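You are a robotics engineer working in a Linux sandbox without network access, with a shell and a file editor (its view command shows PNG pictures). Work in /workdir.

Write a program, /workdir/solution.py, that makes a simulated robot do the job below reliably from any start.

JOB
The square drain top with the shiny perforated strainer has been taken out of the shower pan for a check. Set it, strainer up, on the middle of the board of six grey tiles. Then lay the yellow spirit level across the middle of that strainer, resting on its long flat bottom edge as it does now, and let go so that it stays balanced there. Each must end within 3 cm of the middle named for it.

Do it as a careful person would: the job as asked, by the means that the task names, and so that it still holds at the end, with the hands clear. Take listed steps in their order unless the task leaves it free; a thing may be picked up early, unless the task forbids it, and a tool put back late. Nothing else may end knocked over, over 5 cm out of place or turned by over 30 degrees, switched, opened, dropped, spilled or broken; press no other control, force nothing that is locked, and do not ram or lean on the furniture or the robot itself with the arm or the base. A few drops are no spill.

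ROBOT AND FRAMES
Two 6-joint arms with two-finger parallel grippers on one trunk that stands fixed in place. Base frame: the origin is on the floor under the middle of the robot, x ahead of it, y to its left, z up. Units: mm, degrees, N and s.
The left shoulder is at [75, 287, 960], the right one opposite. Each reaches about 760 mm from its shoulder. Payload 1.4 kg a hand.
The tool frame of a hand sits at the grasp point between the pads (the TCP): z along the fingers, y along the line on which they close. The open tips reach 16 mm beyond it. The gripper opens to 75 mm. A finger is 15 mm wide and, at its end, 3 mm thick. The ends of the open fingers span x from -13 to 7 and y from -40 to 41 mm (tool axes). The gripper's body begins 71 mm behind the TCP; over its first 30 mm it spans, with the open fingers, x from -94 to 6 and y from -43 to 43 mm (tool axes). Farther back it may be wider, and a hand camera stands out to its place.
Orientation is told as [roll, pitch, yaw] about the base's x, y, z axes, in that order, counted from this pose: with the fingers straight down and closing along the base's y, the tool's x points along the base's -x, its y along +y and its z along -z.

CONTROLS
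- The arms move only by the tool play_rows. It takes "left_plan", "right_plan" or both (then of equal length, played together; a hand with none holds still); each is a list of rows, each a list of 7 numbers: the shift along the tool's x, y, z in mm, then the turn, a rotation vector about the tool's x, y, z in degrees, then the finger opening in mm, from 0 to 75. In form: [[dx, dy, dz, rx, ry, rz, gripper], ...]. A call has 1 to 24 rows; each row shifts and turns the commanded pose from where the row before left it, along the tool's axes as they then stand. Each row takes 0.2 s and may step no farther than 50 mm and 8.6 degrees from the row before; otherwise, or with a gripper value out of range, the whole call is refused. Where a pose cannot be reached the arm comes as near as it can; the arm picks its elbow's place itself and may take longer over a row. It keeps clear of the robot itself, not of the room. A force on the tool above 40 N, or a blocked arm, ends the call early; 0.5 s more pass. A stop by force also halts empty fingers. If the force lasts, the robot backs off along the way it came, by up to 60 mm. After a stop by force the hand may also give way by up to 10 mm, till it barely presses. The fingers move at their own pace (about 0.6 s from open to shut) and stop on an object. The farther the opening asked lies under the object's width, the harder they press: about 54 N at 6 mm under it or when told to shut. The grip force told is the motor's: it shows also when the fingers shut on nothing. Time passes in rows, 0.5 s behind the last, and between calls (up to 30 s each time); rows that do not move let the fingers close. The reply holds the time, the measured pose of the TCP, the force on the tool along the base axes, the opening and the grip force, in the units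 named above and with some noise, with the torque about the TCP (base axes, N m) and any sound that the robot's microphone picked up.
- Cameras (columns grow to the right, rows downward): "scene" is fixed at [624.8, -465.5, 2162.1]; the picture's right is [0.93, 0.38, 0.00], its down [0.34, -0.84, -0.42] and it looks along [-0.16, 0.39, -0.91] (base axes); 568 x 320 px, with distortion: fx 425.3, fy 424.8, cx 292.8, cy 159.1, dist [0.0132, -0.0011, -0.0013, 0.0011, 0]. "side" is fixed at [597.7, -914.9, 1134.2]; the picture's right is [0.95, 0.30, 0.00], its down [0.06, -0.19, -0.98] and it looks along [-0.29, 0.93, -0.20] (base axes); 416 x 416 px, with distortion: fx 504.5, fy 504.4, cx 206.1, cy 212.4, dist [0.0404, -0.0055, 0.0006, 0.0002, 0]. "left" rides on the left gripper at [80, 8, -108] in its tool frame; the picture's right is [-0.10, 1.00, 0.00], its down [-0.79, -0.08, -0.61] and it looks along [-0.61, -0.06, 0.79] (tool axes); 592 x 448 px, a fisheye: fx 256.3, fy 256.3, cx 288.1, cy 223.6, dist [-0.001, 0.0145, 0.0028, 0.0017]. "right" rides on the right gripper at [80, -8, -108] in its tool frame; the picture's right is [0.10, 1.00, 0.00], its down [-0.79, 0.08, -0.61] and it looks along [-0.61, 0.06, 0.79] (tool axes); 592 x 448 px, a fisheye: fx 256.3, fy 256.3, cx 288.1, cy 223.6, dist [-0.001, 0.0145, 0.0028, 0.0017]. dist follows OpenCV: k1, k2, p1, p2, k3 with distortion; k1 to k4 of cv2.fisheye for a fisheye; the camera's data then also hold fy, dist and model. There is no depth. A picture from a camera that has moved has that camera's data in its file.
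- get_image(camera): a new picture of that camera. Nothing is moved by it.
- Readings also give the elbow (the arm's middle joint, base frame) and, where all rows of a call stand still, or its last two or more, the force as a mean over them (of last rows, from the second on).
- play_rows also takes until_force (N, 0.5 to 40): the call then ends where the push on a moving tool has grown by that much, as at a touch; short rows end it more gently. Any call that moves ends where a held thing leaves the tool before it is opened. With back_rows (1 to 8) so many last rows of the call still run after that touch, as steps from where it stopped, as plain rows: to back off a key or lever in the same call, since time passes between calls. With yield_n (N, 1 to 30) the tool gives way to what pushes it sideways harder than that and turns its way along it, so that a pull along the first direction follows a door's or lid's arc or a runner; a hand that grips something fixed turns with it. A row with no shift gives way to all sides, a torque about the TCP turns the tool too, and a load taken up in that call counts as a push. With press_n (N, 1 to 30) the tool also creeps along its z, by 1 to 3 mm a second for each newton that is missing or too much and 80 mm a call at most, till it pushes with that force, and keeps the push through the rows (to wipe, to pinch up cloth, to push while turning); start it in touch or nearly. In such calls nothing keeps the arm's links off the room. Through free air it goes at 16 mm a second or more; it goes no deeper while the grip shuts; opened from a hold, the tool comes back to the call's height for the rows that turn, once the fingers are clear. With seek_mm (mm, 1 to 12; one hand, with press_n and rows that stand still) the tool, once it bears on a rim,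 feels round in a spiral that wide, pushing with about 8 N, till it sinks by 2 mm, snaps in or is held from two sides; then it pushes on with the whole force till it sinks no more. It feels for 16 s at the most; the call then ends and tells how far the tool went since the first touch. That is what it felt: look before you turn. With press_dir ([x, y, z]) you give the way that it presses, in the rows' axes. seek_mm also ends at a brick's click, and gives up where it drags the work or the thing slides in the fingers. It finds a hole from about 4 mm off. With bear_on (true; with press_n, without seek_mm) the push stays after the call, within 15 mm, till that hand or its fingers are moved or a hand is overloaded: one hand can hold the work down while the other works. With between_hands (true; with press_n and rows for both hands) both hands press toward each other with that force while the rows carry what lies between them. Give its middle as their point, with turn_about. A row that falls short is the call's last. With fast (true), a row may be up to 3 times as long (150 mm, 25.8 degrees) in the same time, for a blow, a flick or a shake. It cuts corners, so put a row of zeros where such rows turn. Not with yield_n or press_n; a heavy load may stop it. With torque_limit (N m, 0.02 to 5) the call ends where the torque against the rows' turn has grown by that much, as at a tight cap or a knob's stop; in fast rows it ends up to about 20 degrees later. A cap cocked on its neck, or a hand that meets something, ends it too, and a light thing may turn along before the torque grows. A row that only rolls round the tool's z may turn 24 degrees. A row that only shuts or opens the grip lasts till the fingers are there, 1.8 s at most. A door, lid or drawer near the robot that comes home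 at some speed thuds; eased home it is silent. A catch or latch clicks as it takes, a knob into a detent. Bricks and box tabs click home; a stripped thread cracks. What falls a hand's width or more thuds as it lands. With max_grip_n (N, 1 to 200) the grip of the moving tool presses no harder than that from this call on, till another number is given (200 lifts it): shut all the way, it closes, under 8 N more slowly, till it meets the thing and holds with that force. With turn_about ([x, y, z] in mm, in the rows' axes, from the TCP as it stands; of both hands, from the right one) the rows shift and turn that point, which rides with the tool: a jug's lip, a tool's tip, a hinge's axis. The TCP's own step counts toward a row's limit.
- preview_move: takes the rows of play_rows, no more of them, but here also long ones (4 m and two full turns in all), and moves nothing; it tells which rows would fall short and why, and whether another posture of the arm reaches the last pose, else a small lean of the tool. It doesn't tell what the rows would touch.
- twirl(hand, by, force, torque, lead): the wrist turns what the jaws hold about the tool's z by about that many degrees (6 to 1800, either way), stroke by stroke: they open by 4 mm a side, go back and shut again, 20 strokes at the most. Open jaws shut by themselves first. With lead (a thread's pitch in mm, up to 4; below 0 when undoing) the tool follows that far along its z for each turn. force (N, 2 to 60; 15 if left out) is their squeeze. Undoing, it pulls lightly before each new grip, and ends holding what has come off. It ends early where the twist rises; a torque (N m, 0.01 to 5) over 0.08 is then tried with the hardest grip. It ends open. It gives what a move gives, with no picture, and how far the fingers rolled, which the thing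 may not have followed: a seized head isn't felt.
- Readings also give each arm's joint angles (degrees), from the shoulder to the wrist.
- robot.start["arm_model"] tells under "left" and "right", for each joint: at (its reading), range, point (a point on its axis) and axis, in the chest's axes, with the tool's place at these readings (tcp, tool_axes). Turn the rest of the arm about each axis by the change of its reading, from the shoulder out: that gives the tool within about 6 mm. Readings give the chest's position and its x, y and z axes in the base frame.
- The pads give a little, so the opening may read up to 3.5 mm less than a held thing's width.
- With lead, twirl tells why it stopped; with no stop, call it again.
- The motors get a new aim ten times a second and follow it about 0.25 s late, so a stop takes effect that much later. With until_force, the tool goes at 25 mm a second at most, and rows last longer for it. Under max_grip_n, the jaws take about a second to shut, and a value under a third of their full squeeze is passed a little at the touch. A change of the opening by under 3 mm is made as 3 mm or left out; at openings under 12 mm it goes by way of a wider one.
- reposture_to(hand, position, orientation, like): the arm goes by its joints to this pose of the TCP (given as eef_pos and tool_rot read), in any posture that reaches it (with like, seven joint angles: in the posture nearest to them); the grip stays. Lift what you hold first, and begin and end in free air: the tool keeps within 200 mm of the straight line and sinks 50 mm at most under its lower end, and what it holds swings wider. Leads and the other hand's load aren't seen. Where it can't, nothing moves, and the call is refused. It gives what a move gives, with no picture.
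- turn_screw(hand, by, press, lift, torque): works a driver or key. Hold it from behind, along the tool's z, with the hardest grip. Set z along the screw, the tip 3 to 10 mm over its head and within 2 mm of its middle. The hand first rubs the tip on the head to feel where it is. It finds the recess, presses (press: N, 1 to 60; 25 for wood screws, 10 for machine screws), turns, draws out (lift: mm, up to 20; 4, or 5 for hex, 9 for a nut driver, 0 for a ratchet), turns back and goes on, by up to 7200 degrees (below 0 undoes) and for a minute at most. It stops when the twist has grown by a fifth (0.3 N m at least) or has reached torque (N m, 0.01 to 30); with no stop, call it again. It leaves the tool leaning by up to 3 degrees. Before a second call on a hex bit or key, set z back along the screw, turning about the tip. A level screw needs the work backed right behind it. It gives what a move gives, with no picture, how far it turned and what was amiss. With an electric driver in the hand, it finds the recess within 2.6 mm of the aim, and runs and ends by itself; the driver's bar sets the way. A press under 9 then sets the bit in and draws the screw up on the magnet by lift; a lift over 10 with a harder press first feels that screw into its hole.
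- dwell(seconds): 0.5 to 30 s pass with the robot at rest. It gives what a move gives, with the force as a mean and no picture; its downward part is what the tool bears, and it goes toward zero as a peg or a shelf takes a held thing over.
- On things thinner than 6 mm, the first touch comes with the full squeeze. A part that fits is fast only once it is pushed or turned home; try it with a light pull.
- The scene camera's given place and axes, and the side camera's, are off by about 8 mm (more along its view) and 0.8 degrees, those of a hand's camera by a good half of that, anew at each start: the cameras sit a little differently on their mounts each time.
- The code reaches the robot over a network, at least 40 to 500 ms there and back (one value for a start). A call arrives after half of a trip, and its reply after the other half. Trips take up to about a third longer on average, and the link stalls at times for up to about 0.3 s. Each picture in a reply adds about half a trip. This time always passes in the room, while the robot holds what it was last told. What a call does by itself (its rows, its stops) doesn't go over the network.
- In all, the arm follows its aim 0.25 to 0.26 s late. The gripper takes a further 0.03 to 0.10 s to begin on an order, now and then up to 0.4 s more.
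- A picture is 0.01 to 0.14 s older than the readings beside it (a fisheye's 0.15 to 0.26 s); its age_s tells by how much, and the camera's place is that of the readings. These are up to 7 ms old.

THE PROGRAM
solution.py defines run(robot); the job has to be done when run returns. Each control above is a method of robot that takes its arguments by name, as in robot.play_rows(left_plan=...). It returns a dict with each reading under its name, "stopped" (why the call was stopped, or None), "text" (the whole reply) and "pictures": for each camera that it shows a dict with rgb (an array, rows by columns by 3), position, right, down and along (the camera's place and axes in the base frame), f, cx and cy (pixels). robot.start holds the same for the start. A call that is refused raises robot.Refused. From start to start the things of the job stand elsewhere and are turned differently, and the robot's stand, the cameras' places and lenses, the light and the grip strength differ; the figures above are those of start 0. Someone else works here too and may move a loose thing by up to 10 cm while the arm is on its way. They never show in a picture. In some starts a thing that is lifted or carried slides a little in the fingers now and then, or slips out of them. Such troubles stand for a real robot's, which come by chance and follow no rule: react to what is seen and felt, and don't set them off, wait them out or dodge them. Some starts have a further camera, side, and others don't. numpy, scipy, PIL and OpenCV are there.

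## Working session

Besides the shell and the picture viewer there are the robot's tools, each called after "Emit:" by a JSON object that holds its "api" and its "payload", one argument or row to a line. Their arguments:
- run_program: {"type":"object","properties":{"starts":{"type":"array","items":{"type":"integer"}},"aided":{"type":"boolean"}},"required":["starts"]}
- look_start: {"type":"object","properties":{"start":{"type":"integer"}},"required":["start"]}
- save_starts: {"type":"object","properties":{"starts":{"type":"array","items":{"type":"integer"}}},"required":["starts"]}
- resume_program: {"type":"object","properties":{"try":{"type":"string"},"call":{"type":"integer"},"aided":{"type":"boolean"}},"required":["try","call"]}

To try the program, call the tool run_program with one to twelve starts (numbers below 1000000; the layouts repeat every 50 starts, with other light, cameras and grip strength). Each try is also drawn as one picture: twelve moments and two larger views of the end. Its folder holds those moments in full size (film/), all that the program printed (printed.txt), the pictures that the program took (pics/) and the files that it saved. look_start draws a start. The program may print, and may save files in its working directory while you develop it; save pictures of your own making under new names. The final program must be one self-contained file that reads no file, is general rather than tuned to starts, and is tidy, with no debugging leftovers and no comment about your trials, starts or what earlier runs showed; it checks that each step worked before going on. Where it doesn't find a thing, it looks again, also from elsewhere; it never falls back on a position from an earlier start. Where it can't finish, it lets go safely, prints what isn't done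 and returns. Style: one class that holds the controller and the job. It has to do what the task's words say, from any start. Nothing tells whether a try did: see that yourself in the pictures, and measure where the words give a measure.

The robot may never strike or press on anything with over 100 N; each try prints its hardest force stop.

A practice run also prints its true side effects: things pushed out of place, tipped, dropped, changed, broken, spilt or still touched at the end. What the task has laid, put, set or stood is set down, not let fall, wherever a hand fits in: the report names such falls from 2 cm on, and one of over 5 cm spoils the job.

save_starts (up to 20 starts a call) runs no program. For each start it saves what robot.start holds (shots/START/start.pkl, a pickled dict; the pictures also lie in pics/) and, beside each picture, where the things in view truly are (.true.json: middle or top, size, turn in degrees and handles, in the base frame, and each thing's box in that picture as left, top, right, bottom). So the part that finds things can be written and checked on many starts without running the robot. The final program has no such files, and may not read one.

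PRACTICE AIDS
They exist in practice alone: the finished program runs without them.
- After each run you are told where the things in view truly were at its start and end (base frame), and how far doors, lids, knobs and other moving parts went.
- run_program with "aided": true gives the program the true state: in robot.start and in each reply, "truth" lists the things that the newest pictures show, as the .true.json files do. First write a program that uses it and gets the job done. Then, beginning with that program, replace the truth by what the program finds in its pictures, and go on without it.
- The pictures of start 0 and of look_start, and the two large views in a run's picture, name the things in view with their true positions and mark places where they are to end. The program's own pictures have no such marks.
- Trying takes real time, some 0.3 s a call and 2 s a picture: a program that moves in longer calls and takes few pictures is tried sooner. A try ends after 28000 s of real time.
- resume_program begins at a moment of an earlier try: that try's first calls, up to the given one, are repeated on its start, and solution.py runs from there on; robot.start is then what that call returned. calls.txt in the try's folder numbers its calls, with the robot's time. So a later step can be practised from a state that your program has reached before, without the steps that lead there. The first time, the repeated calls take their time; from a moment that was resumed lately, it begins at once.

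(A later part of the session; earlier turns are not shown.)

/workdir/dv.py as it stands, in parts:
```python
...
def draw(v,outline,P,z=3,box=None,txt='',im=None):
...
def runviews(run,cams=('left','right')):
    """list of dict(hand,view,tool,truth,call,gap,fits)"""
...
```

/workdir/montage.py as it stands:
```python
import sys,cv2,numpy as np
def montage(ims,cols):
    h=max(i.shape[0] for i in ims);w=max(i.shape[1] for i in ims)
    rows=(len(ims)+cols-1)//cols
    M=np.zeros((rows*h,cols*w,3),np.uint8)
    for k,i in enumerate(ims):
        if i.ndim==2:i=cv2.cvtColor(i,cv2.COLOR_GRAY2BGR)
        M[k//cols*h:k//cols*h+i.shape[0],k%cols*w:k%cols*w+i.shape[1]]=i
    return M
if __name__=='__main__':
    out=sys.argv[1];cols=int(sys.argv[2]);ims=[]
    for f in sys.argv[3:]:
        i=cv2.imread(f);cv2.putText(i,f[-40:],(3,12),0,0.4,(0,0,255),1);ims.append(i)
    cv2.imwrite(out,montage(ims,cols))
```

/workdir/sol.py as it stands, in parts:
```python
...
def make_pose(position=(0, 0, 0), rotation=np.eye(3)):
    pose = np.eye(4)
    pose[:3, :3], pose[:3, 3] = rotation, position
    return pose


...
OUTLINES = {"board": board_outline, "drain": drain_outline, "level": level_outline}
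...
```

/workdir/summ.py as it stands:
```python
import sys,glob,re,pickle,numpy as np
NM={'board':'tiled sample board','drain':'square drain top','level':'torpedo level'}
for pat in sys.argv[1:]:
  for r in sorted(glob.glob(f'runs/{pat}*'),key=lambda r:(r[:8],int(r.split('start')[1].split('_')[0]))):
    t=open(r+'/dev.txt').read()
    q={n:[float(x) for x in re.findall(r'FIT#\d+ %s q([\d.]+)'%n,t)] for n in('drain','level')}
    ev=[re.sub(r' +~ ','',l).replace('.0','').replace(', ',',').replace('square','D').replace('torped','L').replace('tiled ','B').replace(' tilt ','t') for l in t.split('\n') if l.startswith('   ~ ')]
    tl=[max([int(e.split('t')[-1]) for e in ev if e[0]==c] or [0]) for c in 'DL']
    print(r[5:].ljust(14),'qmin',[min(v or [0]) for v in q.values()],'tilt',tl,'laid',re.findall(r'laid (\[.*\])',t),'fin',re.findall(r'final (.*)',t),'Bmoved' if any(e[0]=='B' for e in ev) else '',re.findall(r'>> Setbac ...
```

Emit:
{"api": "run_program", "payload": {
  "starts": [12,18,19,20,21,22,23,24,25,26,27,28],
  "aided": true
}}

```text
start 12: the program ran to its end; ended at 342 s after 156 calls; force stops 1, the hardest at 40 N; side effects: sample was pushed out of place; picture: runs/011_start12/film.png
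truly, at the start (base frame, mm): square drain top middle [530.0, -220.0, 829.0], turned -90.0 degrees; tiled sample board middle [484.0, 88.0, 812.0], turned 76.0 degrees; torpedo level middle [421.0, 302.0, 821.0], turned 0.0 degrees; cement board middle [480.0, -705.0, 806.0], turned -90.0 degrees; chrome strainer middle [530.0, -220.0, 856.0], turned -90.0 degrees
truly, at the end (base frame, mm): square drain top middle [448.0, 265.0, 852.0], turned -75.0 degrees; tiled sample board middle [458.0, 267.0, 812.0], turned 92.0 degrees; torpedo level middle [396.0, 462.0, 810.0], turned 0.0 degrees; cement board middle [480.0, -705.0, 806.0], turned -90.0 degrees; chrome strainer middle [448.0, 265.0, 880.0], turned -75.0 degrees
truly, parts that move: direction switch slides from 0 (shut) to 14 (open) mm: 0 at the start, 0 to 0 on the way, 0 at the end; drain collar turns from -2 (shut) to 2 (open) degrees: -0.9 at the start, -0.9 to -0.9 on the way, -0.9 at the end; thread seat turns from -2 (shut) to 2 (open) degrees: 0.7 at the start, 0.7 to 0.7 on the way, 0.7 at the end; clutch ring turns from 0 (shut) to 180 (open) degrees: 0 at the start, 0 to 0 on the way, 0 at the end; driver chuck turns from 0 (shut) to 360 (open) degrees: 0 at the start, 0 to 0 on the way, 0 at the end; gauge power button slides from 0 (shut) to 2 (open) mm: -0 at the start, -0 to -0 on the way, -0 at the end
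Setback: the right arm was stopped: stopped in row 7 (right hand): the held thing left the tool; the commanded pose is now the measured one.
Setback: the right hand does not get to its place.
Setback: the left arm was stopped: stopped in row 1 (left hand): the force on the tool passed its limit at 40 N (the readings are from after the stop); the commanded pose is now the measured one.
Setback: the level is not where it was.
Setback: the level is not where it was.
Setback: the level is not where it was.
Setback: the level is not where it was.
Setback: the level is not where it was.
Setback: the level is not where it was.
Setback: the level is not where it was.
Setback: the level is not where it was.
Not done.

start 18: the program ran to its end; ended at 163 s after 100 calls; force stops 0; side effects: none; picture: runs/011_start18/film.png
truly, at the start (base frame, mm): square drain top middle [480.0, -220.0, 829.0], turned -90.0 degrees; tiled sample board middle [375.0, 105.0, 812.0], turned 97.0 degrees; torpedo level middle [417.0, 362.0, 821.0], turned 0.0 degrees; chrome strainer middle [480.0, -220.0, 856.0], turned -90.0 degrees; cement board middle [430.0, -705.0, 806.0], turned -90.0 degrees; front right screw middle [310.0, -775.0, 798.0], turned -90.0 degrees; height block middle [625.0, -375.0, 806.0], turned -12.0 degrees
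truly, at the end (base frame, mm): square drain top middle [375.0, 106.0, 852.0], turned -52.0 degrees; tiled sample board middle [375.0, 105.0, 812.0], turned 97.0 degrees; torpedo level middle [376.0, 104.0, 903.0], turned -31.0 degrees; cement board middle [430.0, -705.0, 806.0], turned -90.0 degrees; direction switch middle [386.0, -855.0, 827.0], slid to 0.0 (shut 0.0, open 14.0); cordless driver middle [370.0, -936.0, 826.0], turned 6.0 degrees; clutch ring middle [437.0, -879.0, 827.0], turned to 0.0 degrees (shut 0.0, open 180.0)
truly, parts that move: direction switch slides from 0 (shut) to 14 (open) mm: 0 at the start, 0 to 0 on the way, 0 at the end; clutch ring turns from 0 (shut) to 180 (open) degrees: 0 at the start, 0 to 0 on the way, 0 at the end; driver chuck turns from 0 (shut) to 360 (open) degrees: 0 at the start, 0 to 0 on the way, 0 at the end; gauge power button slides from 0 (shut) to 2 (open) mm: -0 at the start, -0 to -0 on the way, -0 at the end
Setback: the level does not sit in the fingers as it did.
Done: the drain top stands on the board, with the level across it.

start 19: the program ran to its end; ended at 532 s after 306 calls; force stops 10, the hardest at 40 N; side effects: none; picture: runs/011_start19/film.png
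truly, at the start (base frame, mm): square drain top middle [580.0, -220.0, 829.0], turned -90.0 degrees; tiled sample board middle [477.0, 70.0, 812.0], turned 104.0 degrees; torpedo level middle [517.0, 327.0, 821.0], turned 0.0 degrees; cement board middle [530.0, -705.0, 806.0], turned -90.0 degrees; chrome strainer middle [580.0, -220.0, 856.0], turned -90.0 degrees
truly, at the end (base frame, mm): square drain top middle [490.0, 74.0, 852.0], turned -59.0 degrees; tiled sample board middle [477.0, 70.0, 812.0], turned 104.0 degrees; torpedo level middle [568.0, 341.0, 822.0], turned 1.0 degrees; cement board middle [530.0, -705.0, 806.0], turned -90.0 degrees; strainer hook middle [862.0, 610.0, 804.0], turned -70.0 degrees; chrome strainer middle [490.0, 74.0, 880.0], turned -59.0 degrees
truly, parts that move: direction switch slides from 0 (shut) to 14 (open) mm: 0 at the start, 0 to 0 on the way, 0 at the end; gauge power button slides from 0 (shut) to 2 (open) mm: -0 at the start, -0 to -0 on the way, -0 at the end
Setback: the left arm was stopped: stopped in row 3 (left hand): the force on the tool passed its limit at 40 N (the readings are from after the stop); the commanded pose is now the measured one.
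Setback: the left arm was stopped: stopped in row 3 (left hand): the force on the tool passed its limit at 40 N (the readings are from after the stop); the commanded pose is now the measured one.
Setback: the left arm was stopped: stopped in row 1 (left hand): the force on the tool passed its limit at 40 N (the readings are from after the stop); the commanded pose is now the measured one.
Setback: the left arm was stopped: stopped in row 2 (left hand): the force on the tool passed its limit at 40 N (the readings are from after the stop); the commanded pose is now the measured one.
Setback: the left arm was stopped: stopped in row 2 (left hand): the force on the tool passed its limit at 40 N (the readings are from after the stop); the commanded pose is now the measured one.
Setback: the left arm was stopped: stopped in row 1 (left hand): the force on the tool passed its limit at 40 N (the readings are from after the stop); the commanded pose is now the measured one.
Setback: the left arm was stopped: stopped in row 2 (left hand): the force on the tool passed its limit at 40 N (the readings are from after the stop); the commanded pose is now the measured one.
Setback: the left arm was stopped: stopped in row 2 (left hand): the force on the tool passed its limit at 40 N (the readings are from after the stop); the commanded pose is now the measured one.
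Setback: the left arm was stopped: stopped in row 4 (left hand): the force on the tool passed its limit at 40 N (the readings are from after the stop); the commanded pose is now the measured one.
Setback: the left arm was stopped: stopped in row 2 (left hand): the force on the tool passed its limit at 40 N (the readings are from after the stop); the commanded pose is now the measured one.
Setback: the left arm's way leads out of its reach.
Not done.

start 20: the program ran to its end; ended at 137 s after 74 calls; force stops 0; side effects: none; picture: runs/011_start20/film.png
truly, at the start (base frame, mm): square drain top middle [530.0, -270.0, 829.0], turned -90.0 degrees; tiled sample board middle [401.0, -4.0, 812.0], turned -100.0 degrees; torpedo level middle [495.0, 267.0, 821.0], turned 0.0 degrees; chrome strainer middle [530.0, -270.0, 856.0], turned -90.0 degrees; cement board middle [480.0, -755.0, 806.0], turned -90.0 degrees
truly, at the end (base frame, mm): square drain top middle [407.0, 1.0, 852.0], turned -53.0 degrees; tiled sample board middle [401.0, -4.0, 812.0], turned -100.0 degrees; torpedo level middle [406.0, 3.0, 903.0], turned -40.0 degrees; cement board middle [480.0, -755.0, 806.0], turned -90.0 degrees
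truly, parts that move: gauge power button slides from 0 (shut) to 2 (open) mm: -0 at the start, -0 to -0 on the way, -0 at the end
Done: the drain top stands on the board, with the level across it.

start 21: the program ran to its end; ended at 120 s after 76 calls; force stops 0; side effects: none; picture: runs/011_start21/film.png
truly, at the start (base frame, mm): square drain top middle [480.0, -170.0, 829.0], turned -90.0 degrees; tiled sample board middle [357.0, 133.0, 812.0], turned 81.0 degrees; torpedo level middle [378.0, 440.0, 821.0], turned 0.0 degrees; cement board middle [430.0, -655.0, 806.0], turned -90.0 degrees; front right screw middle [310.0, -725.0, 798.0], turned -90.0 degrees; chrome strainer middle [480.0, -170.0, 856.0], turned -90.0 degrees; height block middle [625.0, -325.0, 806.0], turned -12.0 degrees; direction switch middle [386.0, -805.0, 827.0], slid to 0.0 (shut 0.0, open 14.0)
truly, at the end (base frame, mm): square drain top middle [354.0, 136.0, 852.0], turned -49.0 degrees; tiled sample board middle [357.0, 133.0, 812.0], turned 81.0 degrees; torpedo level middle [355.0, 137.0, 903.0], turned -31.0 degrees; cement board middle [430.0, -655.0, 806.0], turned -90.0 degrees; direction switch middle [386.0, -805.0, 827.0], slid to 0.0 (shut 0.0, open 14.0); cordless driver middle [370.0, -886.0, 826.0], turned 6.0 degrees; clutch ring middle [437.0, -829.0, 827.0], turned to 0.0 degrees (shut 0.0, open 180.0); driver trigger middle [389.0, -878.0, 826.0], slid to -0.0 (shut 0.0, open 8.0); driver chuck middle [470.0, -826.0, 827.0], turned to 0.0 degrees (shut 0.0, open 360.0)
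truly, parts that move: direction switch slides from 0 (shut) to 14 (open) mm: 0 at the start, 0 to 0 on the way, 0 at the end; clutch ring turns from 0 (shut) to 180 (open) degrees: 0 at the start, 0 to 0 on the way, 0 at the end; driver trigger slides from 0 (shut) to 8 (open) mm: -0 at the start, -0 to -0 on the way, -0 at the end; driver chuck turns from 0 (shut) to 360 (open) degrees: 0 at the start, 0 to 0 on the way, 0 at the end; gauge power button slides from 0 (shut) to 2 (open) mm: -0 at the start, -0 to -0 on the way, -0 at the end
Done: the drain top stands on the board, with the level across it.

start 22: the program ran to its end; ended at 176 s after 113 calls; force stops 0; side effects: none; picture: runs/011_start22/film.png
truly, at the start (base frame, mm): square drain top middle [480.0, -270.0, 829.0], turned -90.0 degrees; tiled sample board middle [360.0, 3.0, 812.0], turned 80.0 degrees; torpedo level middle [401.0, 295.0, 821.0], turned 0.0 degrees; chrome strainer middle [480.0, -270.0, 856.0], turned -90.0 degrees; cement board middle [430.0, -755.0, 806.0], turned -90.0 degrees; height block middle [625.0, -425.0, 806.0], turned -12.0 degrees
truly, at the end (base frame, mm): square drain top middle [368.0, 7.0, 852.0], turned -42.0 degrees; tiled sample board middle [360.0, 3.0, 812.0], turned 80.0 degrees; torpedo level middle [374.0, 4.0, 903.0], turned -44.0 degrees; cement board middle [430.0, -755.0, 806.0], turned -90.0 degrees; gauge power button middle [625.0, 584.0, 853.0], slid to -0.0 (shut 0.0, open 2.0)
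truly, parts that move: gauge power button slides from 0 (shut) to 2 (open) mm: -0 at the start, -0 to -0 on the way, -0 at the end; direction switch slides from 0 (shut) to 14 (open) mm: 0 at the start, 0 to 0 on the way, 0 at the end
Setback: the level does not sit in the fingers as it did.
Setback: the left arm was stopped: stopped in row 1 (left hand): the held thing left the tool; the commanded pose is now the measured one.
Done: the drain top stands on the board, with the level across it.

start 23: the program ran to its end; ended at 168 s after 88 calls; force stops 0; side effects: none; picture: runs/011_start23/film.png
truly, at the start (base frame, mm): square drain top middle [530.0, -170.0, 829.0], turned -90.0 degrees; tiled sample board middle [436.0, 133.0, 812.0], turned -178.0 degrees; torpedo level middle [438.0, 468.0, 821.0], turned 0.0 degrees; cement board middle [480.0, -655.0, 806.0], turned -90.0 degrees; chrome strainer middle [530.0, -170.0, 856.0], turned -90.0 degrees; direction switch middle [436.0, -805.0, 827.0], slid to 0.0 (shut 0.0, open 14.0)
truly, at the end (base frame, mm): square drain top middle [438.0, 151.0, 852.0], turned -56.0 degrees; tiled sample board middle [436.0, 133.0, 812.0], turned -178.0 degrees; torpedo level middle [441.0, 151.0, 903.0], turned -18.0 degrees; cement board middle [480.0, -655.0, 806.0], turned -90.0 degrees; direction switch middle [436.0, -805.0, 827.0], slid to 0.0 (shut 0.0, open 14.0); cordless driver middle [420.0, -886.0, 826.0], turned 6.0 degrees; clutch ring middle [487.0, -829.0, 827.0], turned to 0.0 degrees (shut 0.0, open 180.0); driver trigger middle [440.0, -878.0, 826.0], slid to -0.0 (shut 0.0, open 8.0)
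truly, parts that move: direction switch slides from 0 (shut) to 14 (open) mm: 0 at the start, 0 to 0 on the way, 0 at the end; clutch ring turns from 0 (shut) to 180 (open) degrees: 0 at the start, 0 to 0 on the way, 0 at the end; driver trigger slides from 0 (shut) to 8 (open) mm: -0 at the start, -0 to -0 on the way, -0 at the end; driver chuck turns from 0 (shut) to 360 (open) degrees: 0 at the start, 0 to 0 on the way, 0 at the end; gauge power button slides from 0 (shut) to 2 (open) mm: -0 at the start, -0 to -0 on the way, -0 at the end
Setback: the left arm was stopped: stopped in row 1 (left hand): the held thing left the tool; the commanded pose is now the measured one.
Done: the drain top stands on the board, with the level across it.

start 24: the program ran to its end; ended at 134 s after 75 calls; force stops 0; side effects: none; picture: runs/011_start24/film.png
truly, at the start (base frame, mm): square drain top middle [480.0, -170.0, 829.0], turned -90.0 degrees; tiled sample board middle [420.0, 115.0, 812.0], turned 98.0 degrees; torpedo level middle [334.0, 404.0, 821.0], turned 0.0 degrees; front left screw middle [310.0, -585.0, 798.0], turned -90.0 degrees; cement board middle [430.0, -655.0, 806.0], turned -90.0 degrees; chrome strainer middle [480.0, -170.0, 856.0], turned -90.0 degrees; front right screw middle [310.0, -725.0, 798.0], turned -90.0 degrees; height block middle [625.0, -325.0, 806.0], turned -12.0 degrees; direction switch middle [386.0, -805.0, 827.0], slid to 0.0 (shut 0.0, open 14.0)
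truly, at the end (base frame, mm): square drain top middle [414.0, 104.0, 852.0], turned -54.0 degrees; tiled sample board middle [420.0, 115.0, 812.0], turned 98.0 degrees; torpedo level middle [415.0, 103.0, 903.0], turned -31.0 degrees; cement board middle [430.0, -655.0, 806.0], turned -90.0 degrees; direction switch middle [386.0, -805.0, 827.0], slid to 0.0 (shut 0.0, open 14.0); cordless driver middle [370.0, -886.0, 826.0], turned 6.0 degrees; clutch ring middle [437.0, -829.0, 827.0], turned to 0.0 degrees (shut 0.0, open 180.0); driver chuck middle [470.0, -826.0, 827.0], turned to 0.0 degrees (shut 0.0, open 360.0)
truly, parts that move: direction switch slides from 0 (shut) to 14 (open) mm: 0 at the start, 0 to 0 on the way, 0 at the end; clutch ring turns from 0 (shut) to 180 (open) degrees: 0 at the start, 0 to 0 on the way, 0 at the end; driver trigger slides from 0 (shut) to 8 (open) mm: -0 at the start, -0 to -0 on the way, -0 at the end; driver chuck turns from 0 (shut) to 360 (open) degrees: 0 at the start, 0 to 0 on the way, 0 at the end; gauge power button slides from 0 (shut) to 2 (open) mm: -0 at the start, -0 to -0 on the way, -0 at the end
Done: the drain top stands on the board, with the level across it.

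start 25: the program ran to its end; ended at 142 s after 78 calls; force stops 0; side effects: none; picture: runs/011_start25/film.png
truly, at the start (base frame, mm): square drain top middle [530.0, -220.0, 829.0], turned -90.0 degrees; tiled sample board middle [386.0, 46.0, 812.0], turned 88.0 degrees; torpedo level middle [449.0, 235.0, 821.0], turned 0.0 degrees; cement board middle [480.0, -705.0, 806.0], turned -90.0 degrees; chrome strainer middle [530.0, -220.0, 856.0], turned -90.0 degrees
truly, at the end (base frame, mm): square drain top middle [396.0, 46.0, 852.0], turned -53.0 degrees; tiled sample board middle [386.0, 46.0, 812.0], turned 88.0 degrees; torpedo level middle [397.0, 48.0, 903.0], turned -36.0 degrees; cement board middle [480.0, -705.0, 806.0], turned -90.0 degrees
truly, parts that move: direction switch slides from 0 (shut) to 14 (open) mm: 0 at the start, 0 to 0 on the way, 0 at the end
Done: the drain top stands on the board, with the level across it.

start 26: the program ran to its end; ended at 195 s after 101 calls; force stops 0; side effects: none; picture: runs/011_start26/film.png
truly, at the start (base frame, mm): square drain top middle [580.0, -270.0, 829.0], turned -90.0 degrees; tiled sample board middle [489.0, -15.0, 812.0], turned -32.0 degrees; torpedo level middle [486.0, 241.0, 821.0], turned 0.0 degrees; chrome strainer middle [580.0, -270.0, 856.0], turned -90.0 degrees; cement board middle [530.0, -755.0, 806.0], turned -90.0 degrees
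truly, at the end (base frame, mm): square drain top middle [493.0, -7.0, 852.0], turned -77.0 degrees; tiled sample board middle [489.0, -15.0, 812.0], turned -32.0 degrees; torpedo level middle [497.0, -8.0, 903.0], turned -36.0 degrees; cement board middle [530.0, -755.0, 806.0], turned -90.0 degrees
truly, parts that move: gauge power button slides from 0 (shut) to 2 (open) mm: -0 at the start, -0 to -0 on the way, -0 at the end; drain collar turns from -2 (shut) to 2 (open) degrees: -0.9 at the start, -0.9 to -0.9 on the way, -0.9 at the end
Setback: the right arm was stopped: stopped in row 6 (right hand): the held thing left the tool; the commanded pose is now the measured one.
Done: the drain top stands on the board, with the level across it.

start 27: the program ran to its end; ended at 222 s after 93 calls; force stops 0; side effects: none; picture: runs/011_start27/film.png
truly, at the start (base frame, mm): square drain top middle [480.0, -170.0, 829.0], turned -90.0 degrees; tiled sample board middle [357.0, 68.0, 812.0], turned -2.0 degrees; torpedo level middle [399.0, 481.0, 821.0], turned 0.0 degrees; front left screw middle [310.0, -585.0, 798.0], turned -90.0 degrees; cement board middle [430.0, -655.0, 806.0], turned -90.0 degrees; chrome strainer middle [480.0, -170.0, 856.0], turned -90.0 degrees; front right screw middle [310.0, -725.0, 798.0], turned -90.0 degrees; height block middle [625.0, -325.0, 806.0], turned -12.0 degrees; direction switch middle [386.0, -805.0, 827.0], slid to 0.0 (shut 0.0, open 14.0)
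truly, at the end (base frame, mm): square drain top middle [352.0, 59.0, 852.0], turned -47.0 degrees; tiled sample board middle [357.0, 68.0, 812.0], turned -2.0 degrees; torpedo level middle [404.0, 491.0, 810.0], turned -3.0 degrees; cement board middle [430.0, -655.0, 806.0], turned -90.0 degrees; direction switch middle [386.0, -805.0, 827.0], slid to 0.0 (shut 0.0, open 14.0); cordless driver middle [370.0, -886.0, 826.0], turned 6.0 degrees; clutch ring middle [437.0, -829.0, 827.0], turned to 0.0 degrees (shut 0.0, open 180.0); driver chuck middle [470.0, -826.0, 827.0], turned to 0.0 degrees (shut 0.0, open 360.0)
truly, parts that move: direction switch slides from 0 (shut) to 14 (open) mm: 0 at the start, 0 to 0 on the way, 0 at the end; clutch ring turns from 0 (shut) to 180 (open) degrees: 0 at the start, 0 to 0 on the way, 0 at the end; driver trigger slides from 0 (shut) to 8 (open) mm: -0 at the start, -0 to -0 on the way, -0 at the end; driver chuck turns from 0 (shut) to 360 (open) degrees: 0 at the start, 0 to 0 on the way, 0 at the end; gauge power button slides from 0 (shut) to 2 (open) mm: -0 at the start, -0 to -0 on the way, -0 at the end
Setback: the left hand does not get to its place.
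Setback: the level is not where it was.
Setback: the level is not where it was.
Setback: the level is not where it was.
Setback: the level is not where it was.
Setback: the level is not where it was.
Setback: the level is not where it was.
Setback: the level is not where it was.
Setback: the level is not where it was.
Setback: the level is not where it was.
Setback: the level is not where it was.
Not done.

start 28: the program ran to its end; ended at 118 s after 74 calls; force stops 0; side effects: none; picture: runs/011_start28/film.png
truly, at the start (base frame, mm): square drain top middle [530.0, -220.0, 829.0], turned -90.0 degrees; tiled sample board middle [439.0, 62.0, 812.0], turned -163.0 degrees; torpedo level middle [387.0, 355.0, 821.0], turned 0.0 degrees; cement board middle [480.0, -705.0, 806.0], turned -90.0 degrees; chrome strainer middle [530.0, -220.0, 856.0], turned -90.0 degrees
truly, at the end (base frame, mm): square drain top middle [448.0, 63.0, 852.0], turned -54.0 degrees; tiled sample board middle [439.0, 62.0, 812.0], turned -163.0 degrees; torpedo level middle [449.0, 62.0, 903.0], turned -31.0 degrees; cement board middle [480.0, -705.0, 806.0], turned -90.0 degrees
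truly, parts that move: direction switch slides from 0 (shut) to 14 (open) mm: 0 at the start, 0 to 0 on the way, 0 at the end; gauge power button slides from 0 (shut) to 2 (open) mm: -0 at the start, -0 to -0 on the way, -0 at the end
Done: the drain top stands on the board, with the level across it.
```

```bash
cd /workdir && python summ.py 011 | cut -c1-150; show(){ echo "== $1"; sed -n "$2" runs/011_start$1/dev.txt | grep -v 'NOTE match' | sed -E 's/ +/ /g; s/ q \[[^]]*\]$//; s/\[ /[/g' | cut -c1-125; }; for s in 12 19 27; do grep -n '>>' runs/011_start$s/dev.txt | head -3 | cut -c1-60; done; show 12 '22,62p'
```

```text
011_start12    qmin [0.67, 0.51] tilt [15, 90] laid [] fin [] Bmoved ['the right arm was stopped: stopped in row 7 (right hand): the held thing left t
011_start18    qmin [0.75, 0.49] tilt [6, 2] laid ['[0.1 1.  4.6]'] fin ['0.93 0.84 3']  ['the level does not sit in the fingers as it did.']
011_start19    qmin [0.83, 0.55] tilt [6, 4] laid [] fin []  ['the left arm was stopped: stopped in row 3 (left hand): the force on the tool passed it
011_start20    qmin [0.83, 0.83] tilt [6, 3] laid ['[0.8 1.8 0.5]'] fin ['1.0 0.76 9']  []
011_start21    qmin [0.84, 0.93] tilt [6, 2] laid ['[0.1 4.3 5.9]'] fin ['1.04 0.89 7']  []
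011_start22    qmin [0.73, 0.33] tilt [7, 3] laid ['[ 3.8 -5.4  2.2]'] fin ['0.89 0.86 15']  ['the level does not sit in the fingers as it did.', 'the
011_start23    qmin [0.82, 0.94] tilt [8, 5] laid ['[0.7 0.2 4.6]'] fin ['1.05 0.89 15']  ['the left arm was stopped: stopped in row 1 (left hand): th
011_start24    qmin [0.58, 0.89] tilt [10, 3] laid ['[-0.5  1.8  4.5]'] fin ['0.95 0.78 12']  []
011_start25    qmin [0.8, 0.93] tilt [4, 2] laid ['[1.4 2.1 3.4]'] fin ['0.97 0.68 9']  []
011_start26    qmin [0.84, 0.7] tilt [9, 5] laid ['[2.1 0.5 4. ]'] fin ['1.07 0.65 13']  ['the right arm was stopped: stopped in row 6 (right hand): t
011_start27    qmin [0.74, 0.48] tilt [7, 90] laid [] fin []  ['the left hand does not get to its place.', 'the level is not where it was.', 'the leve
011_start28    qmin [0.86, 0.92] tilt [3, 2] laid ['[-1.3  0.7  5.1]'] fin ['1.02 0.73 12']  []
28:>> Setback: the right arm was stopped: stopped in row 7 (
63:>> Setback: the right hand does not get to its place.
138:>> Setback: the left arm was stopped: stopped in row 1 (
66:>> Setback: the left arm was stopped: stopped in row 3 (l
107:>> Setback: the left arm was stopped: stopped in row 3 (
148:>> Setback: the left arm was stopped: stopped in row 1 (
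62:>> Setback: the left hand does not get to its place.
74:>> Setback: the level is not where it was.
83:>> Setback: the level is not where it was.
== 12
#18 t42.1 r n3 [482.2 -258.6 888.2] err [-1.5 0.2 -10.6] [0.4 2.2 -0.2] gap 10.4 F [3.5, -1.2, -7.2]
#19 t43.0 r n1 [482.8 -258.7 897.9] err [-1.6 0.4 -13.2] [0.4 3.1 -0.6] gap 10.4 F [2.9, -1.3, -5.7]
#20 t44.1 r n1 [483.5 -259.8 903.5] err [-0.9 -0.5 -10.3] [0.4 2.2 -0.9] gap 10.4 F [0.3, 1.0, -5.0]
 ~ square [530.0, -221.0, 873.0] -91.0 tilt 3
 FIT#21 drain q0.87 [524.5 -224.4 850.3] yaw 78 up [-3.9 4.7] d [-2.7 -3. 1.2] e [-7.5 -1. 6.2]
#22 t46.8 r n19 [475.1 -167.2 908. ] err [0. 0. 0.] [0. 0. 0.] gap 0.0 F [1.1, -0.3, -0.1]
>> Setback: the right arm was stopped: stopped in row 7 (right hand): the held thing left the tool; the commanded pose is now
#23 t48.9 r n7 [439.9 -217.1 908.7] err [0.2 0.8 -3.8] [0.2 0.7 -0.3] gap 0.0 F [2.7, 1.9, -5.0]
#24 t50.8 r n6 [438.5 -219.1 1017.6] err [-1.2 -1.2 -4.9] [0.4 1.1 -0.3] gap 0.0 F [0.5, 0.7, -2.7]
#26 t60.4 r n41 [205.9 -550.8 1013.3] err [0.7 1. -3.8] [0.4 0. -0.3] gap 0.0 F [0.3, -0.7, -1.0]
 ~ square [498.0, -162.0, 829.0] -108.0 tilt 0
SURVEY board 0.00 [500. 94. 800.] 76 e[16. 6.] drain 0.00 [515.4 -155.8 800. ] 60 e[17.4 6.2] level 0.00 [430.1 309.2 800. ] 
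 NOTE plan (np.float64(8.474388835112942), (75, 5))
 NOTE plan (np.float64(-4.058243553399697), (50, 8))
#29 t76.5 r n39 [426.1 -265.9 986. ] err [0.7 -2.9 2.5] [-0.6 -0.7 -0.6] gap 33.9 F [2.2, -1.4, 0.4]
#30 t78.0 r n4 [427.9 -264.5 912.6] err [2.5 -1.5 4.1] [-0.5 -0.6 -0.5] gap 33.9 F [2.3, -0.2, 3.9]
 FIT#31 drain q0.93 [515.2 -160.1 788. ] yaw 57 up [-0.3 7.6] d [-0.2 -4.3 -12. ] e [17. 5.7 -12.3]
#32 t81.2 r n6 [435. -238.7 849.7] err [-3.4 0.3 1.6] [0.5 0.4 -0.2] gap 33.9 F [-3.7, 0.5, 3.2]
#33 t82.2 r n1 [441.4 -240.8 849.6] err [-2.9 -0.1 -1. ] [0.4 0.5 -0.1] gap 33.9 F [-1.1, 0.6, -3.0]
#34 t83.2 r n1 [441.1 -240.1 849.1] err [-2.7 0.2 -4.1] [0.3 1. -0. ] gap 33.9 F [0.6, -1.3, -0.2]
 FIT#35 drain q0.84 [524.8 -152.5 790.5] yaw 57 up [-0.5 5.8] d [9.6 7.6 2.6] e [26.5 12.4 -9.6]
#36 t85.1 r n4 [470.2 -212.4 856.1] err [-2.2 -0.4 2.1] [-0.3 0.1 0.1] gap 33.9 F [-2.2, 0.1, 2.9]
#37 t86.0 r n1 [470.7 -212.1 850.4] err [-1.1 -0.6 2.6] [-0.2 -0.1 0. ] gap 33.9 F [-2.2, 0.1, 3.6]
 FIT#38 drain q0.78 [522.1 -152.7 788.3] yaw 57 up [0.4 6.5] d [-2.7 -0.1 -2.2] e [24.3 12.7 -11.9]
#39 t87.8 r n3 [488.2 -192.7 848.8] err [0.6 -4.1 4.8] [-0.1 -0.8 -0.5] gap 33.9 F [-1.3, -0.3, -1.7]
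#40 t88.7 r n1 [488.9 -189.2 848.7] err [3.1 -4.2 6.8] [0. -1.3 -0.5] gap 33.9 F [-2.5, -0.4, 1.5]
#41 t89.6 r n1 [488.9 -189.2 848.6] err [5.5 -4.2 8.8] [-0. -2. -0.6] gap 34.2 F [2.9, -1.6, -0.3]
 ~ square [505.0, -145.0, 829.0] -104.0 tilt 0
 FIT#42 drain q0.67 [515.2 -149.8 795.8] yaw 56 up [1.5 9.5] d [-6.8 2.9 7.5] e [11. -0. -4.6]
#43 t96.4 r n4 [490.9 -186.6 860.8] err [7.5 -1.6 21. ] [0.7 -4. 0.6] gap 11.6 F [0.6, 0.2, 4.2]
#44 t97.5 r n2 [486.8 -189.5 875. ] err [3.2 -1.6 4.1] [0.1 -1.6 0. ] gap 10.4 F [2.7, 1.5, -4.5]
#45 t98.7 r n2 [485.8 -189.4 876.8] err [-2.1 -1.6 -11.1] [-0.4 1.7 -0.8] gap 10.1 F [2.3, 0.1, 0.1]
#46 t99.8 r n2 [488.1 -189.9 884.7] err [-5.2 -2. -18.4] [-0.7 3.5 -1.3] gap 10.1 F [-1.1, 0.8, -5.6]
 ~ square [500.0, -145.0, 846.0] -105.0 tilt 15
 FIT#47 drain q0.75 [513.8 -146.4 825.6] yaw 59 up [2.9 13.1] d [3. 4.3 -4.5] e [15.2 5.2 7.8]
#48 t103.9 r n15 [530.1 11.8 890.8] err [31.2 -30. -14.6] [-2.3 0.1 -8.5] gap 10.4 F [-6.6, -10.7, 2.8]
#49 t105.2 r n3 [505.7 39.3 891.3] err [37. -25.5 -10.4] [-2. -1.1 -9.9] gap 10.4 F [-2.6, -4.4, 1.1]
#50 t106.1 r n1 [466.9 65. 889.6] err [-1.8 0.2 -7.9] [-1.1 1.4 -0.9] gap 10.1 F [-2.7, -1.5, -1.2]
```

```bash
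cd /workdir && sed -n '6,17p' runs/011_start12/dev.txt | grep FIT | cut -c1-130; cat > ov.py <<'EOF'
from dv import *
import sys
r=sys.argv[1];calls=list(map(int,sys.argv[2].split(',')));z=float(sys.argv[3]) if len(sys.argv)>3 else 2.2
ims=[]
for o in runviews(r,('left','right')):
    if o['call'] in calls:
        for n,f in o['fits'].items():ims.append(draw(o['view'],OUTLINES[n],f['pose'],z=z,txt=f"{o['call']} {f['q']:.2f}"))
        if not o['fits']:ims.append(draw(o['view'],OUTLINES['level'],make_pose((0,0,-999)),z=z,box=((290,200),220)))
cv2.imwrite('tmp/m1.png',montage(ims,min(4,len(ims))))
EOF
python ov.py 011_start12 7,16,21,31,35,38,42,47
```

```text
  FIT#7 drain q0.95 [ 526.6 -226.5  801.5] yaw 78 up [-2.2  2.7] d [-21.  -12.3   1.5] e [-4.5 -5.2  1.5]
  FIT#9 drain q0.97 [ 523.2 -222.3  802. ] yaw 78 up [-2.3  2.6] d [-3.4  4.2  0.5] e [-7.9 -1.   2. ]
  FIT#13 drain q0.97 [ 524.5 -221.7  803.6] yaw 78 up [-2.3  2.4] d [1.2 0.6 1.6] e [-6.7 -0.5  3.5]
```

View /workdir/tmp/m1.png

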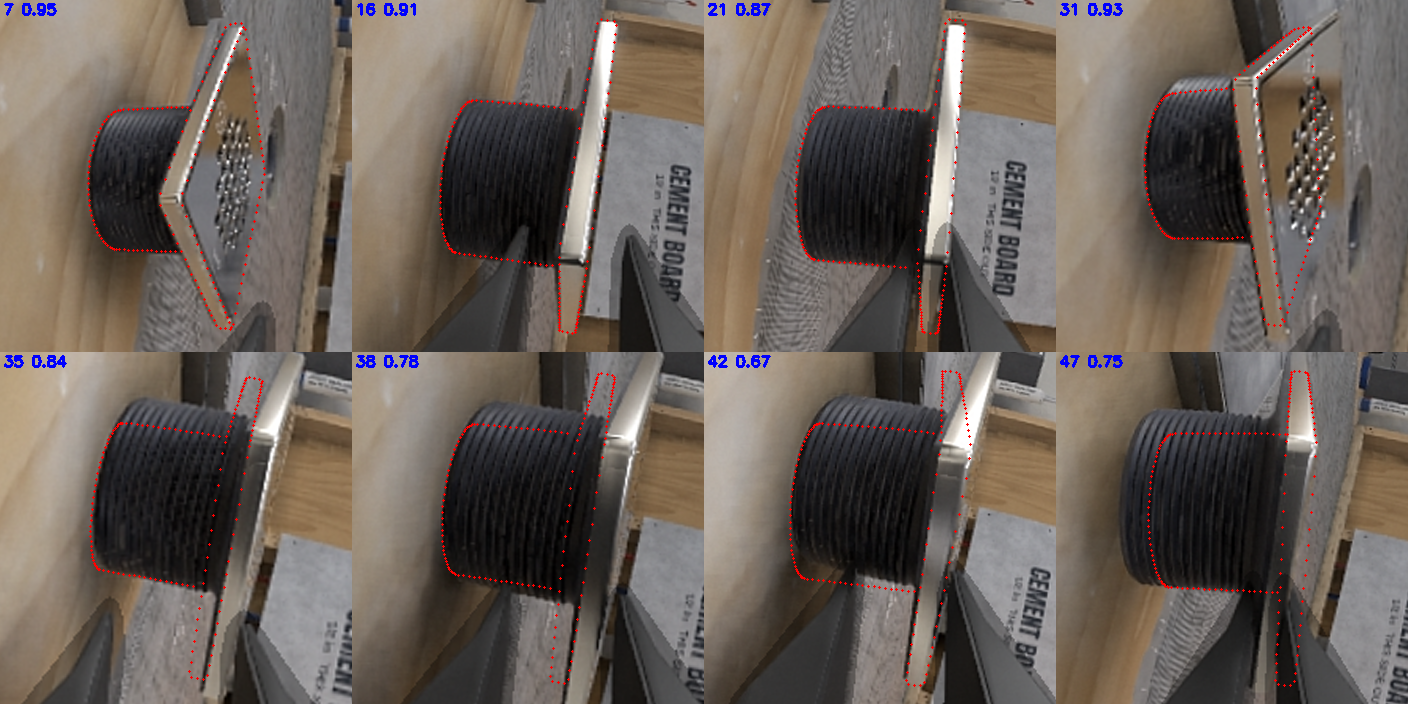

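```bash
cd /workdir && cat > show.sh <<'EOF'
#!/bin/bash
# show.sh run from to
sed -n "$2" runs/$1/dev.txt | grep -v 'NOTE match' | sed -E 's/ +/ /g; s/\[ /[/g; s/ \]/]/g; s/\.0\b//g' | sed -E "${4:-s/ q \[[^]]*\]$//}" | cut -c1-${3:-120}
EOF
chmod +x show.sh; echo == 19; ./show.sh 011_start19 '44,68p' 140 's/xx//'; echo == 27; ./show.sh 011_start27 '46,72p' 140 's/xx//'
```

```text
== 19
SURVEY board 0.00 [476. 64. 800.] 104 e[-1. -6.] drain 0.00 [487.1 68.3 823.5] 20 e[-2.9 -5.7] level 0.00 [516.6 314.5 800.] 0 e[-0.4 -12.5]
 NOTE plan (10, 20)
#36 t83.7 l n15 [467.7 316.6 955.5] err [-3.9 2.1 2.5] [0.1 0.3 0.2] gap 75 F [-3.4, 0.1, -0.7] q [-2 22 84 54 89 -2]
 FIT#37 level q0.99 [533.6 326.1 814.3] yaw -3 up [-5.1 -0.] d [17. 11.6 14.3] e [14.7 -0.9 14.7]
#38 t87.5 l n9 [530.6 322.8 880.3] err [-3.1 -1.2 2.6] [0. 0.1 0.2] gap 40 F [-10.6, -1, -1.1] q [-3 38 77 45 88 -6]
#39 t88.5 l n1 [530.7 326. 880.8] err [-2.2 -1.2 3.3] [-0. -0.2 0.3] gap 40 F [-2.7, -1, -0.1] q [-3 38 77 45 88 -6]
 FIT#40 level q1.00 [529.4 331. 805.8] yaw -3 up [-6. 0.1] d [-0.4 4.9 -8.4] e [10.2 4. 6.2]
#41 t90.7 l n4 [529.9 330.2 836.5] err [2.7 -2.1 6.2] [0.1 -0.7 0.1] gap 40 F [-0.9, -0.2, 2.1] q [-4 40 83 36 88 -7]
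#42 t91.7 l n1 [524.8 331.4 830.9] err [2.5 -1.8 3.6] [0.1 -0.4 -0.1] gap 40 F [-1.7, -1.5, 1.4] q [-4 40 84 36 88 -7]
#43 t92.6 l n1 [524.9 331.5 830.4] err [2.4 -1.3 0.5] [0.1 -0.3 -0.2] gap 40 F [7.4, -0.4, -0.5] q [-4 40 84 36 88 -7]
 FIT#44 level q1.00 [525.1 330.9 806.7] yaw -3 up [-6. -0.5] d [0.1 -0.2 1.1] e [5.8 3.7 7.1]
#45 t95.2 l n4 [523.6 331.9 829.1] err [1.1 -0.9 -0.8] [0.1 -0. -0.2] gap 20.8 F [1.1, 0.1, 0.4] q [-4 40 85 36 88 -7]
#46 t96.6 l n3 [515. 331.7 851.] err [-8.8 -0.7 -22.7] [-0. 3.2 -0.1] gap 20.8 F [1, -0.9, -6.3] q [-4 39 81 44 88 -7]
#47 t97.7 l n2 [526.1 331.7 874.8] err [-7.6 -0.5 -20.8] [-0. 3.2 -0.1] gap 20.8 F [8.7, 0.9, -4] q [-4 37 79 44 88 -7]
 ~ torped [519, 328, 865] 0 tilt 1
 FIT#48 level q0.55 [522.7 330.3 846.7] yaw -5 up [0.2 -1.4] d [0.9 -0.4 -4.2] e [3.8 1.8 3.2]
 FIT#48 level q1.00 [527.8 330.1 852.4] yaw -3 up [-6.2 0.6] d [5.9 -0.6 1.5] e [6.4 2.4 8.8]
#49 t101.3 l n9 [559.8 208.5 880.8] err [-4.6 4.1 -11.5] [0.5 1.6 0.4] gap 20.8 F [-13.2, 1.6, -6] q [10 55 46 65 86 -17]
 ~ torped [552, 215, 877] -25 tilt 4
 FIT#50 level q1.00 [558.6 207.7 858.4] yaw -28 up [-1.2 0.6] d [-0.5 0.4 0.1] e [6.2 -7.1 2.9]
#51 t103.4 l n4 [598.5 201.3 930.3] err [0. 0. 0.] [0. 0. 0.] gap 20.8 F [-20.4, 4.1, -13] q [10 63 20 74 86 -17]
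#52 t104.7 l n3 [594.2 202.4 896.6] err [0. 0. 0.] [0. 0. 0.] gap 20.8 F [-32.4, 5.8, -16] q [10 63 28 69 86 -17]
>> Setback: the left arm was stopped: stopped in row 3 (left hand): the force on the tool passed its limit at 40 N (the readings are from af
#53 t107.9 l n10 [516.9 330.8 876.9] err [-5. -0.9 -19.7] [-0.1 3.1 -0.6] gap 20.8 F [10.7, 0.3, -2.8] q [-4 45 65 60 89 -7]
#54 t109.1 l n2 [521.3 331.4 894.4] err [-5.6 -1.2 -21.9] [-0. 3.2 -0.5] gap 20.8 F [12.8, 0.1, -3.5] q [-4 42 66 58 89 -7]
== 27
#40 t77.7 r n43 [205.1 -549.8 1012.] err [0. 2. -5.] [0.8 0. -0.1] gap 34.2 F [-1.3, 3.6, -2.9] q [-60 5 91 74 90 0]
 ~ square [352, 59, 852] -47 tilt 0
SURVEY board 0.00 [335. 76. 800.] 178 e[-22. 8.] drain 0.00 [330.4 68.1 823.5] 32 e[-21.6 9.1] level 0.00 [370.5 479.5 800.] 0 e[-28.5 -1.5]
 NOTE plan (10, 20)
#42 t84.6 l n16 [323.9 480.9 951.3] err [-1.6 1.4 -1.7] [-0.2 0.5 0.4] gap 74.9 F [-1.7, -1.3, -0.9] q [-36 4 107 54 79 -34]
 FIT#43 level q1.00 [396.5 465.2 795.1] yaw -1 up [2.8 2.4] d [26. -14.3 -4.9] e [-1.5 -14.9 -4.4]
#44 t88.5 l n10 [401.1 465.9 865.6] err [1. 0.3 2.9] [0.3 -0.7 -0.2] gap 40 F [0.1, 1.4, 2.8] q [-27 19 108 33 80 -27]
#45 t89.3 l n1 [398. 465.8 858.9] err [0.4 -0.9 0.8] [0.2 -0.7 -0.4] gap 40 F [-5.2, -1, 0.6] q [-27 20 108 34 81 -27]
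#46 t90.2 l n1 [396.9 465.8 859.4] err [-1.3 -2.1 -0.8] [-0.1 -0.4 -0.5] gap 40 F [-3.5, -2.1, -1.2] q [-27 20 108 34 80 -27]
 FIT#47 level q0.99 [399.5 474.7 795.5] yaw -0 up [2.9 1.4] d [0.9 7.7 0.5] e [1.6 -5.8 -4.1]
#48 t91.9 l n4 [407.6 486.8 834.8] err [4.6 9. 10.5] [2.1 -1.1 0.3] gap 40 F [-0.4, 1.4, 4.9] q [-29 25 108 28 82 -27]
#49 t92.9 l n2 [407.5 486.1 834.3] err [10.5 19.3 21.4] [3.9 -2.6 1.2] gap 39.7 F [-0.5, 3.1, 11.6] q [-29 25 109 26 82 -27]
#50 t93.9 l n2 [407.8 485.3 833.7] err [16.6 28.9 31.7] [5.9 -4.3 1.6] gap 39.7 F [-3, 4.3, 14.8] q [-29 24 109 26 81 -27]
>> Setback: the left hand does not get to its place.
#51 t95.9 l n7 [371.5 461.1 856.7] err [-1.2 0.2 -4.3] [0. 0.5 -0.] gap 40 F [2.6, -0.5, -1.6] q [-30 19 110 38 78 -29]
#52 t97.6 l n5 [370.1 459.9 953.] err [-2.6 -1. -7.] [-0.2 0.9 -0.1] gap 40 F [0.2, -0.5, -2.5] q [-30 14 94 59 78 -29]
#53 t101.2 l n15 [205.8 551.2 1012.4] err [0.5 -0.5 -4.7] [-1.1 0.2 -0.7] gap 40 F [1.1, 0.7, -2] q [-60 6 90 75 90 -1]
 ~ torped [404, 491, 810] -3 tilt 90
SURVEY board 0.00 [335. 76. 800.] 178 e[-22. 8.] drain 0.00 [330.4 68.1 823.5] 32 e[-21.6 9.1] level 0.00 [374.5 483.6 800.] 177 e[-29.5 -7.
 NOTE plan (10, 20)
#55 t108.5 l n16 [327.4 487.5 952.2] err [-2.1 1.6 -0.8] [-0.1 0.4 0.4] gap 74.9 F [-0.6, 0.3, -0.1] q [-37 6 105 55 78 -38]
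```

```bash
cd /workdir && for s in 18 22 23 26; do echo "== $s"; grep -E '~|Setback|FIT.* level' runs/011_start$s/dev.txt | awk '/level|torped|Setback/ || s==26' s=$s | sed -E 's/ +/ /g; s/\[ /[/g; s/ \]/]/g; s/\.0\b//g; s/ e \[.*//' | cut -c1-95 | head -$([ $s = 26 ] && echo 5 || echo 19) | tail -n +$([ $s = 26 ] && echo 1 || echo 4); done; python ov.py 011_start18 $(grep -E 'FIT.* level q0\.[0-5]' runs/011_start18/dev.txt | sed -E 's/.*FIT#([0-9]+).*/\1/' | head -1); cp tmp/m1.png tmp/a.png;  python ov.py 011_start22 $(grep -E 'FIT.* level q0\.[0-5]' runs/011_start22/dev.txt | sed -E 's/.*FIT#([0-9]+).*/\1/' | head -1); python montage.py tmp/m2.png 2 tmp/a.png tmp/m1.png
```

```text
== 18
 ~ torped [410, 358, 830] 0 tilt 2
 FIT#51 level q0.49 [423.1 362.7 837.] yaw -0 up [11.5 -2.5] d [2.6 -1. -5.6]
 FIT#51 level q0.52 [429.1 362. 838.1] yaw 3 up [-22.6 -1.1] d [8.7 -1.7 -4.4]
>> Setback: the level does not sit in the fingers as it did.
 ~ torped [415, 359, 822] 0 tilt 0
 FIT#63 level q0.97 [425. 357.1 799.1] yaw 1 up [-2.2 -2.5] d [-6.4 -12.7 -0.9]
 FIT#66 level q1.00 [420.6 357.6 799.7] yaw 1 up [-1.7 1.5] d [-2.8 2.4 0.7]
 FIT#68 level q0.99 [419.5 360.8 800.4] yaw 1 up [-1.6 1.3] d [0.2 2.2 0.8]
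 ~ torped [415, 356, 864] 0 tilt 1
 FIT#73 level q0.90 [420.9 357.4 843.4] yaw 1 up [-2.1 -0.3] d [2.2 -4.7 -0.1]
 ~ torped [441, 237, 870] -30 tilt 1
 FIT#75 level q0.96 [443.8 231.4 848.9] yaw -29 up [-0.5 1.8] d [-1. -0.9 -0.]
 ~ torped [443, 236, 923] -30 tilt 2
 FIT#79 level q0.99 [446.6 230.5 902.1] yaw -29 up [-2.9 2.5] d [1.4 -0.5 -7.]
 ~ torped [388, 186, 931] -31 tilt 2
 FIT#81 level q0.96 [390. 180.2 910.] yaw -30 up [-1.7 0.4] d [0.5 0.2 -3.5]
== 22
 ~ torped [397, 296, 832] 1 tilt 2
 FIT#49 level q0.33 [395.9 292.9 842.4] yaw -0 up [6. 1.1] d [-7.4 1.1 -0.9]
 FIT#49 level q0.51 [415.8 294.2 841.1] yaw 1 up [-20.8 1.2] d [12.5 2.4 -2.3]
>> Setback: the level does not sit in the fingers as it did.
 ~ torped [405, 294, 822] 1 tilt 0
 FIT#61 level q0.99 [415.2 299.3 803.1] yaw 0 up [-2.9 -1.] d [8.6 11.1 3.1]
 FIT#65 level q0.92 [411.4 295.3 801.1] yaw 1 up [-3.1 -0.6] d [-1.6 -3.3 -1.9]
 FIT#68 level q0.91 [409.4 292.6 801.2] yaw 1 up [-3. -2.6] d [0.2 -2.3 0.2]
>> Setback: the left arm was stopped: stopped in row 1 (left hand): the held thing left the too
 ~ torped [393, 293, 822] 1 tilt 0
 FIT#78 level q0.99 [401.6 299. 805.] yaw 1 up [-2.6 -1.4] d [7.4 10.8 5.]
 FIT#81 level q0.90 [399.9 295.6 800.4] yaw 2 up [-3.3 -0.6] d [0.2 -2.4 -4.6]
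 FIT#84 level q0.91 [398. 291.8 801.6] yaw 2 up [-3.1 -2.3] d [0.6 -3.4 1.3]
 ~ torped [392, 296, 864] 2 tilt 3
 FIT#89 level q0.94 [396.7 293.8 845.2] yaw 2 up [-2.8 1.4] d [1.6 3.3 1.4]
 ~ torped [464, 122, 866] -43 tilt 3
== 23
>> Setback: the left arm was stopped: stopped in row 1 (left hand): the held thing left the too
 ~ torped [440, 467, 821] -1 tilt 0
 FIT#54 level q0.99 [441.5 451.7 786.6] yaw -2 up [1.5 2.3] d [1.9 -25.8 -13.4]
 FIT#57 level q1.00 [440.4 461.4 795.2] yaw -3 up [3.1 1.3] d [-2.2 7.9 8.6]
 FIT#60 level q0.97 [441.2 463.9 796.] yaw -2 up [3.1 0.6] d [-1.5 1.6 1.]
 ~ torped [439, 467, 863] -1 tilt 1
 FIT#64 level q0.96 [442.1 462.2 837.2] yaw -3 up [3.4 -0.8] d [-1. -2.9 -0.6]
 ~ torped [484, 283, 870] -18 tilt 4
 FIT#66 level q0.96 [487.6 281.8 842.2] yaw -20 up [-1.1 0.5] d [-0.4 -0.5 -3.6]
 ~ torped [485, 283, 930] -18 tilt 4
 FIT#69 level q0.95 [488.8 282.2 903.] yaw -20 up [-1. 0.3] d [-0.1 0.2 0.]
 ~ torped [442, 224, 935] -19 tilt 5
 FIT#71 level q0.97 [444.9 225.2 907.] yaw -20 up [-1.2 0.] d [-0.5 0.1 -4.4]
 ~ torped [439, 138, 922] -18 tilt 2
 FIT#74 level q0.94 [440.6 142.7 895.2] yaw -20 up [1.5 -0.7] d [-1. 0.7 0.8]
 ~ torped [440, 152, 907] -18 tilt 3
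== 26
 ~ square [579, -270, 869] -90 tilt 3
>> Setback: the right arm was stopped: stopped in row 6 (right hand): the held thing left the t
 ~ square [534, -230, 829] -104 tilt 0
 ~ square [537, -226, 864] -103 tilt 5
 ~ square [491, -12, 863] -78 tilt 9
```

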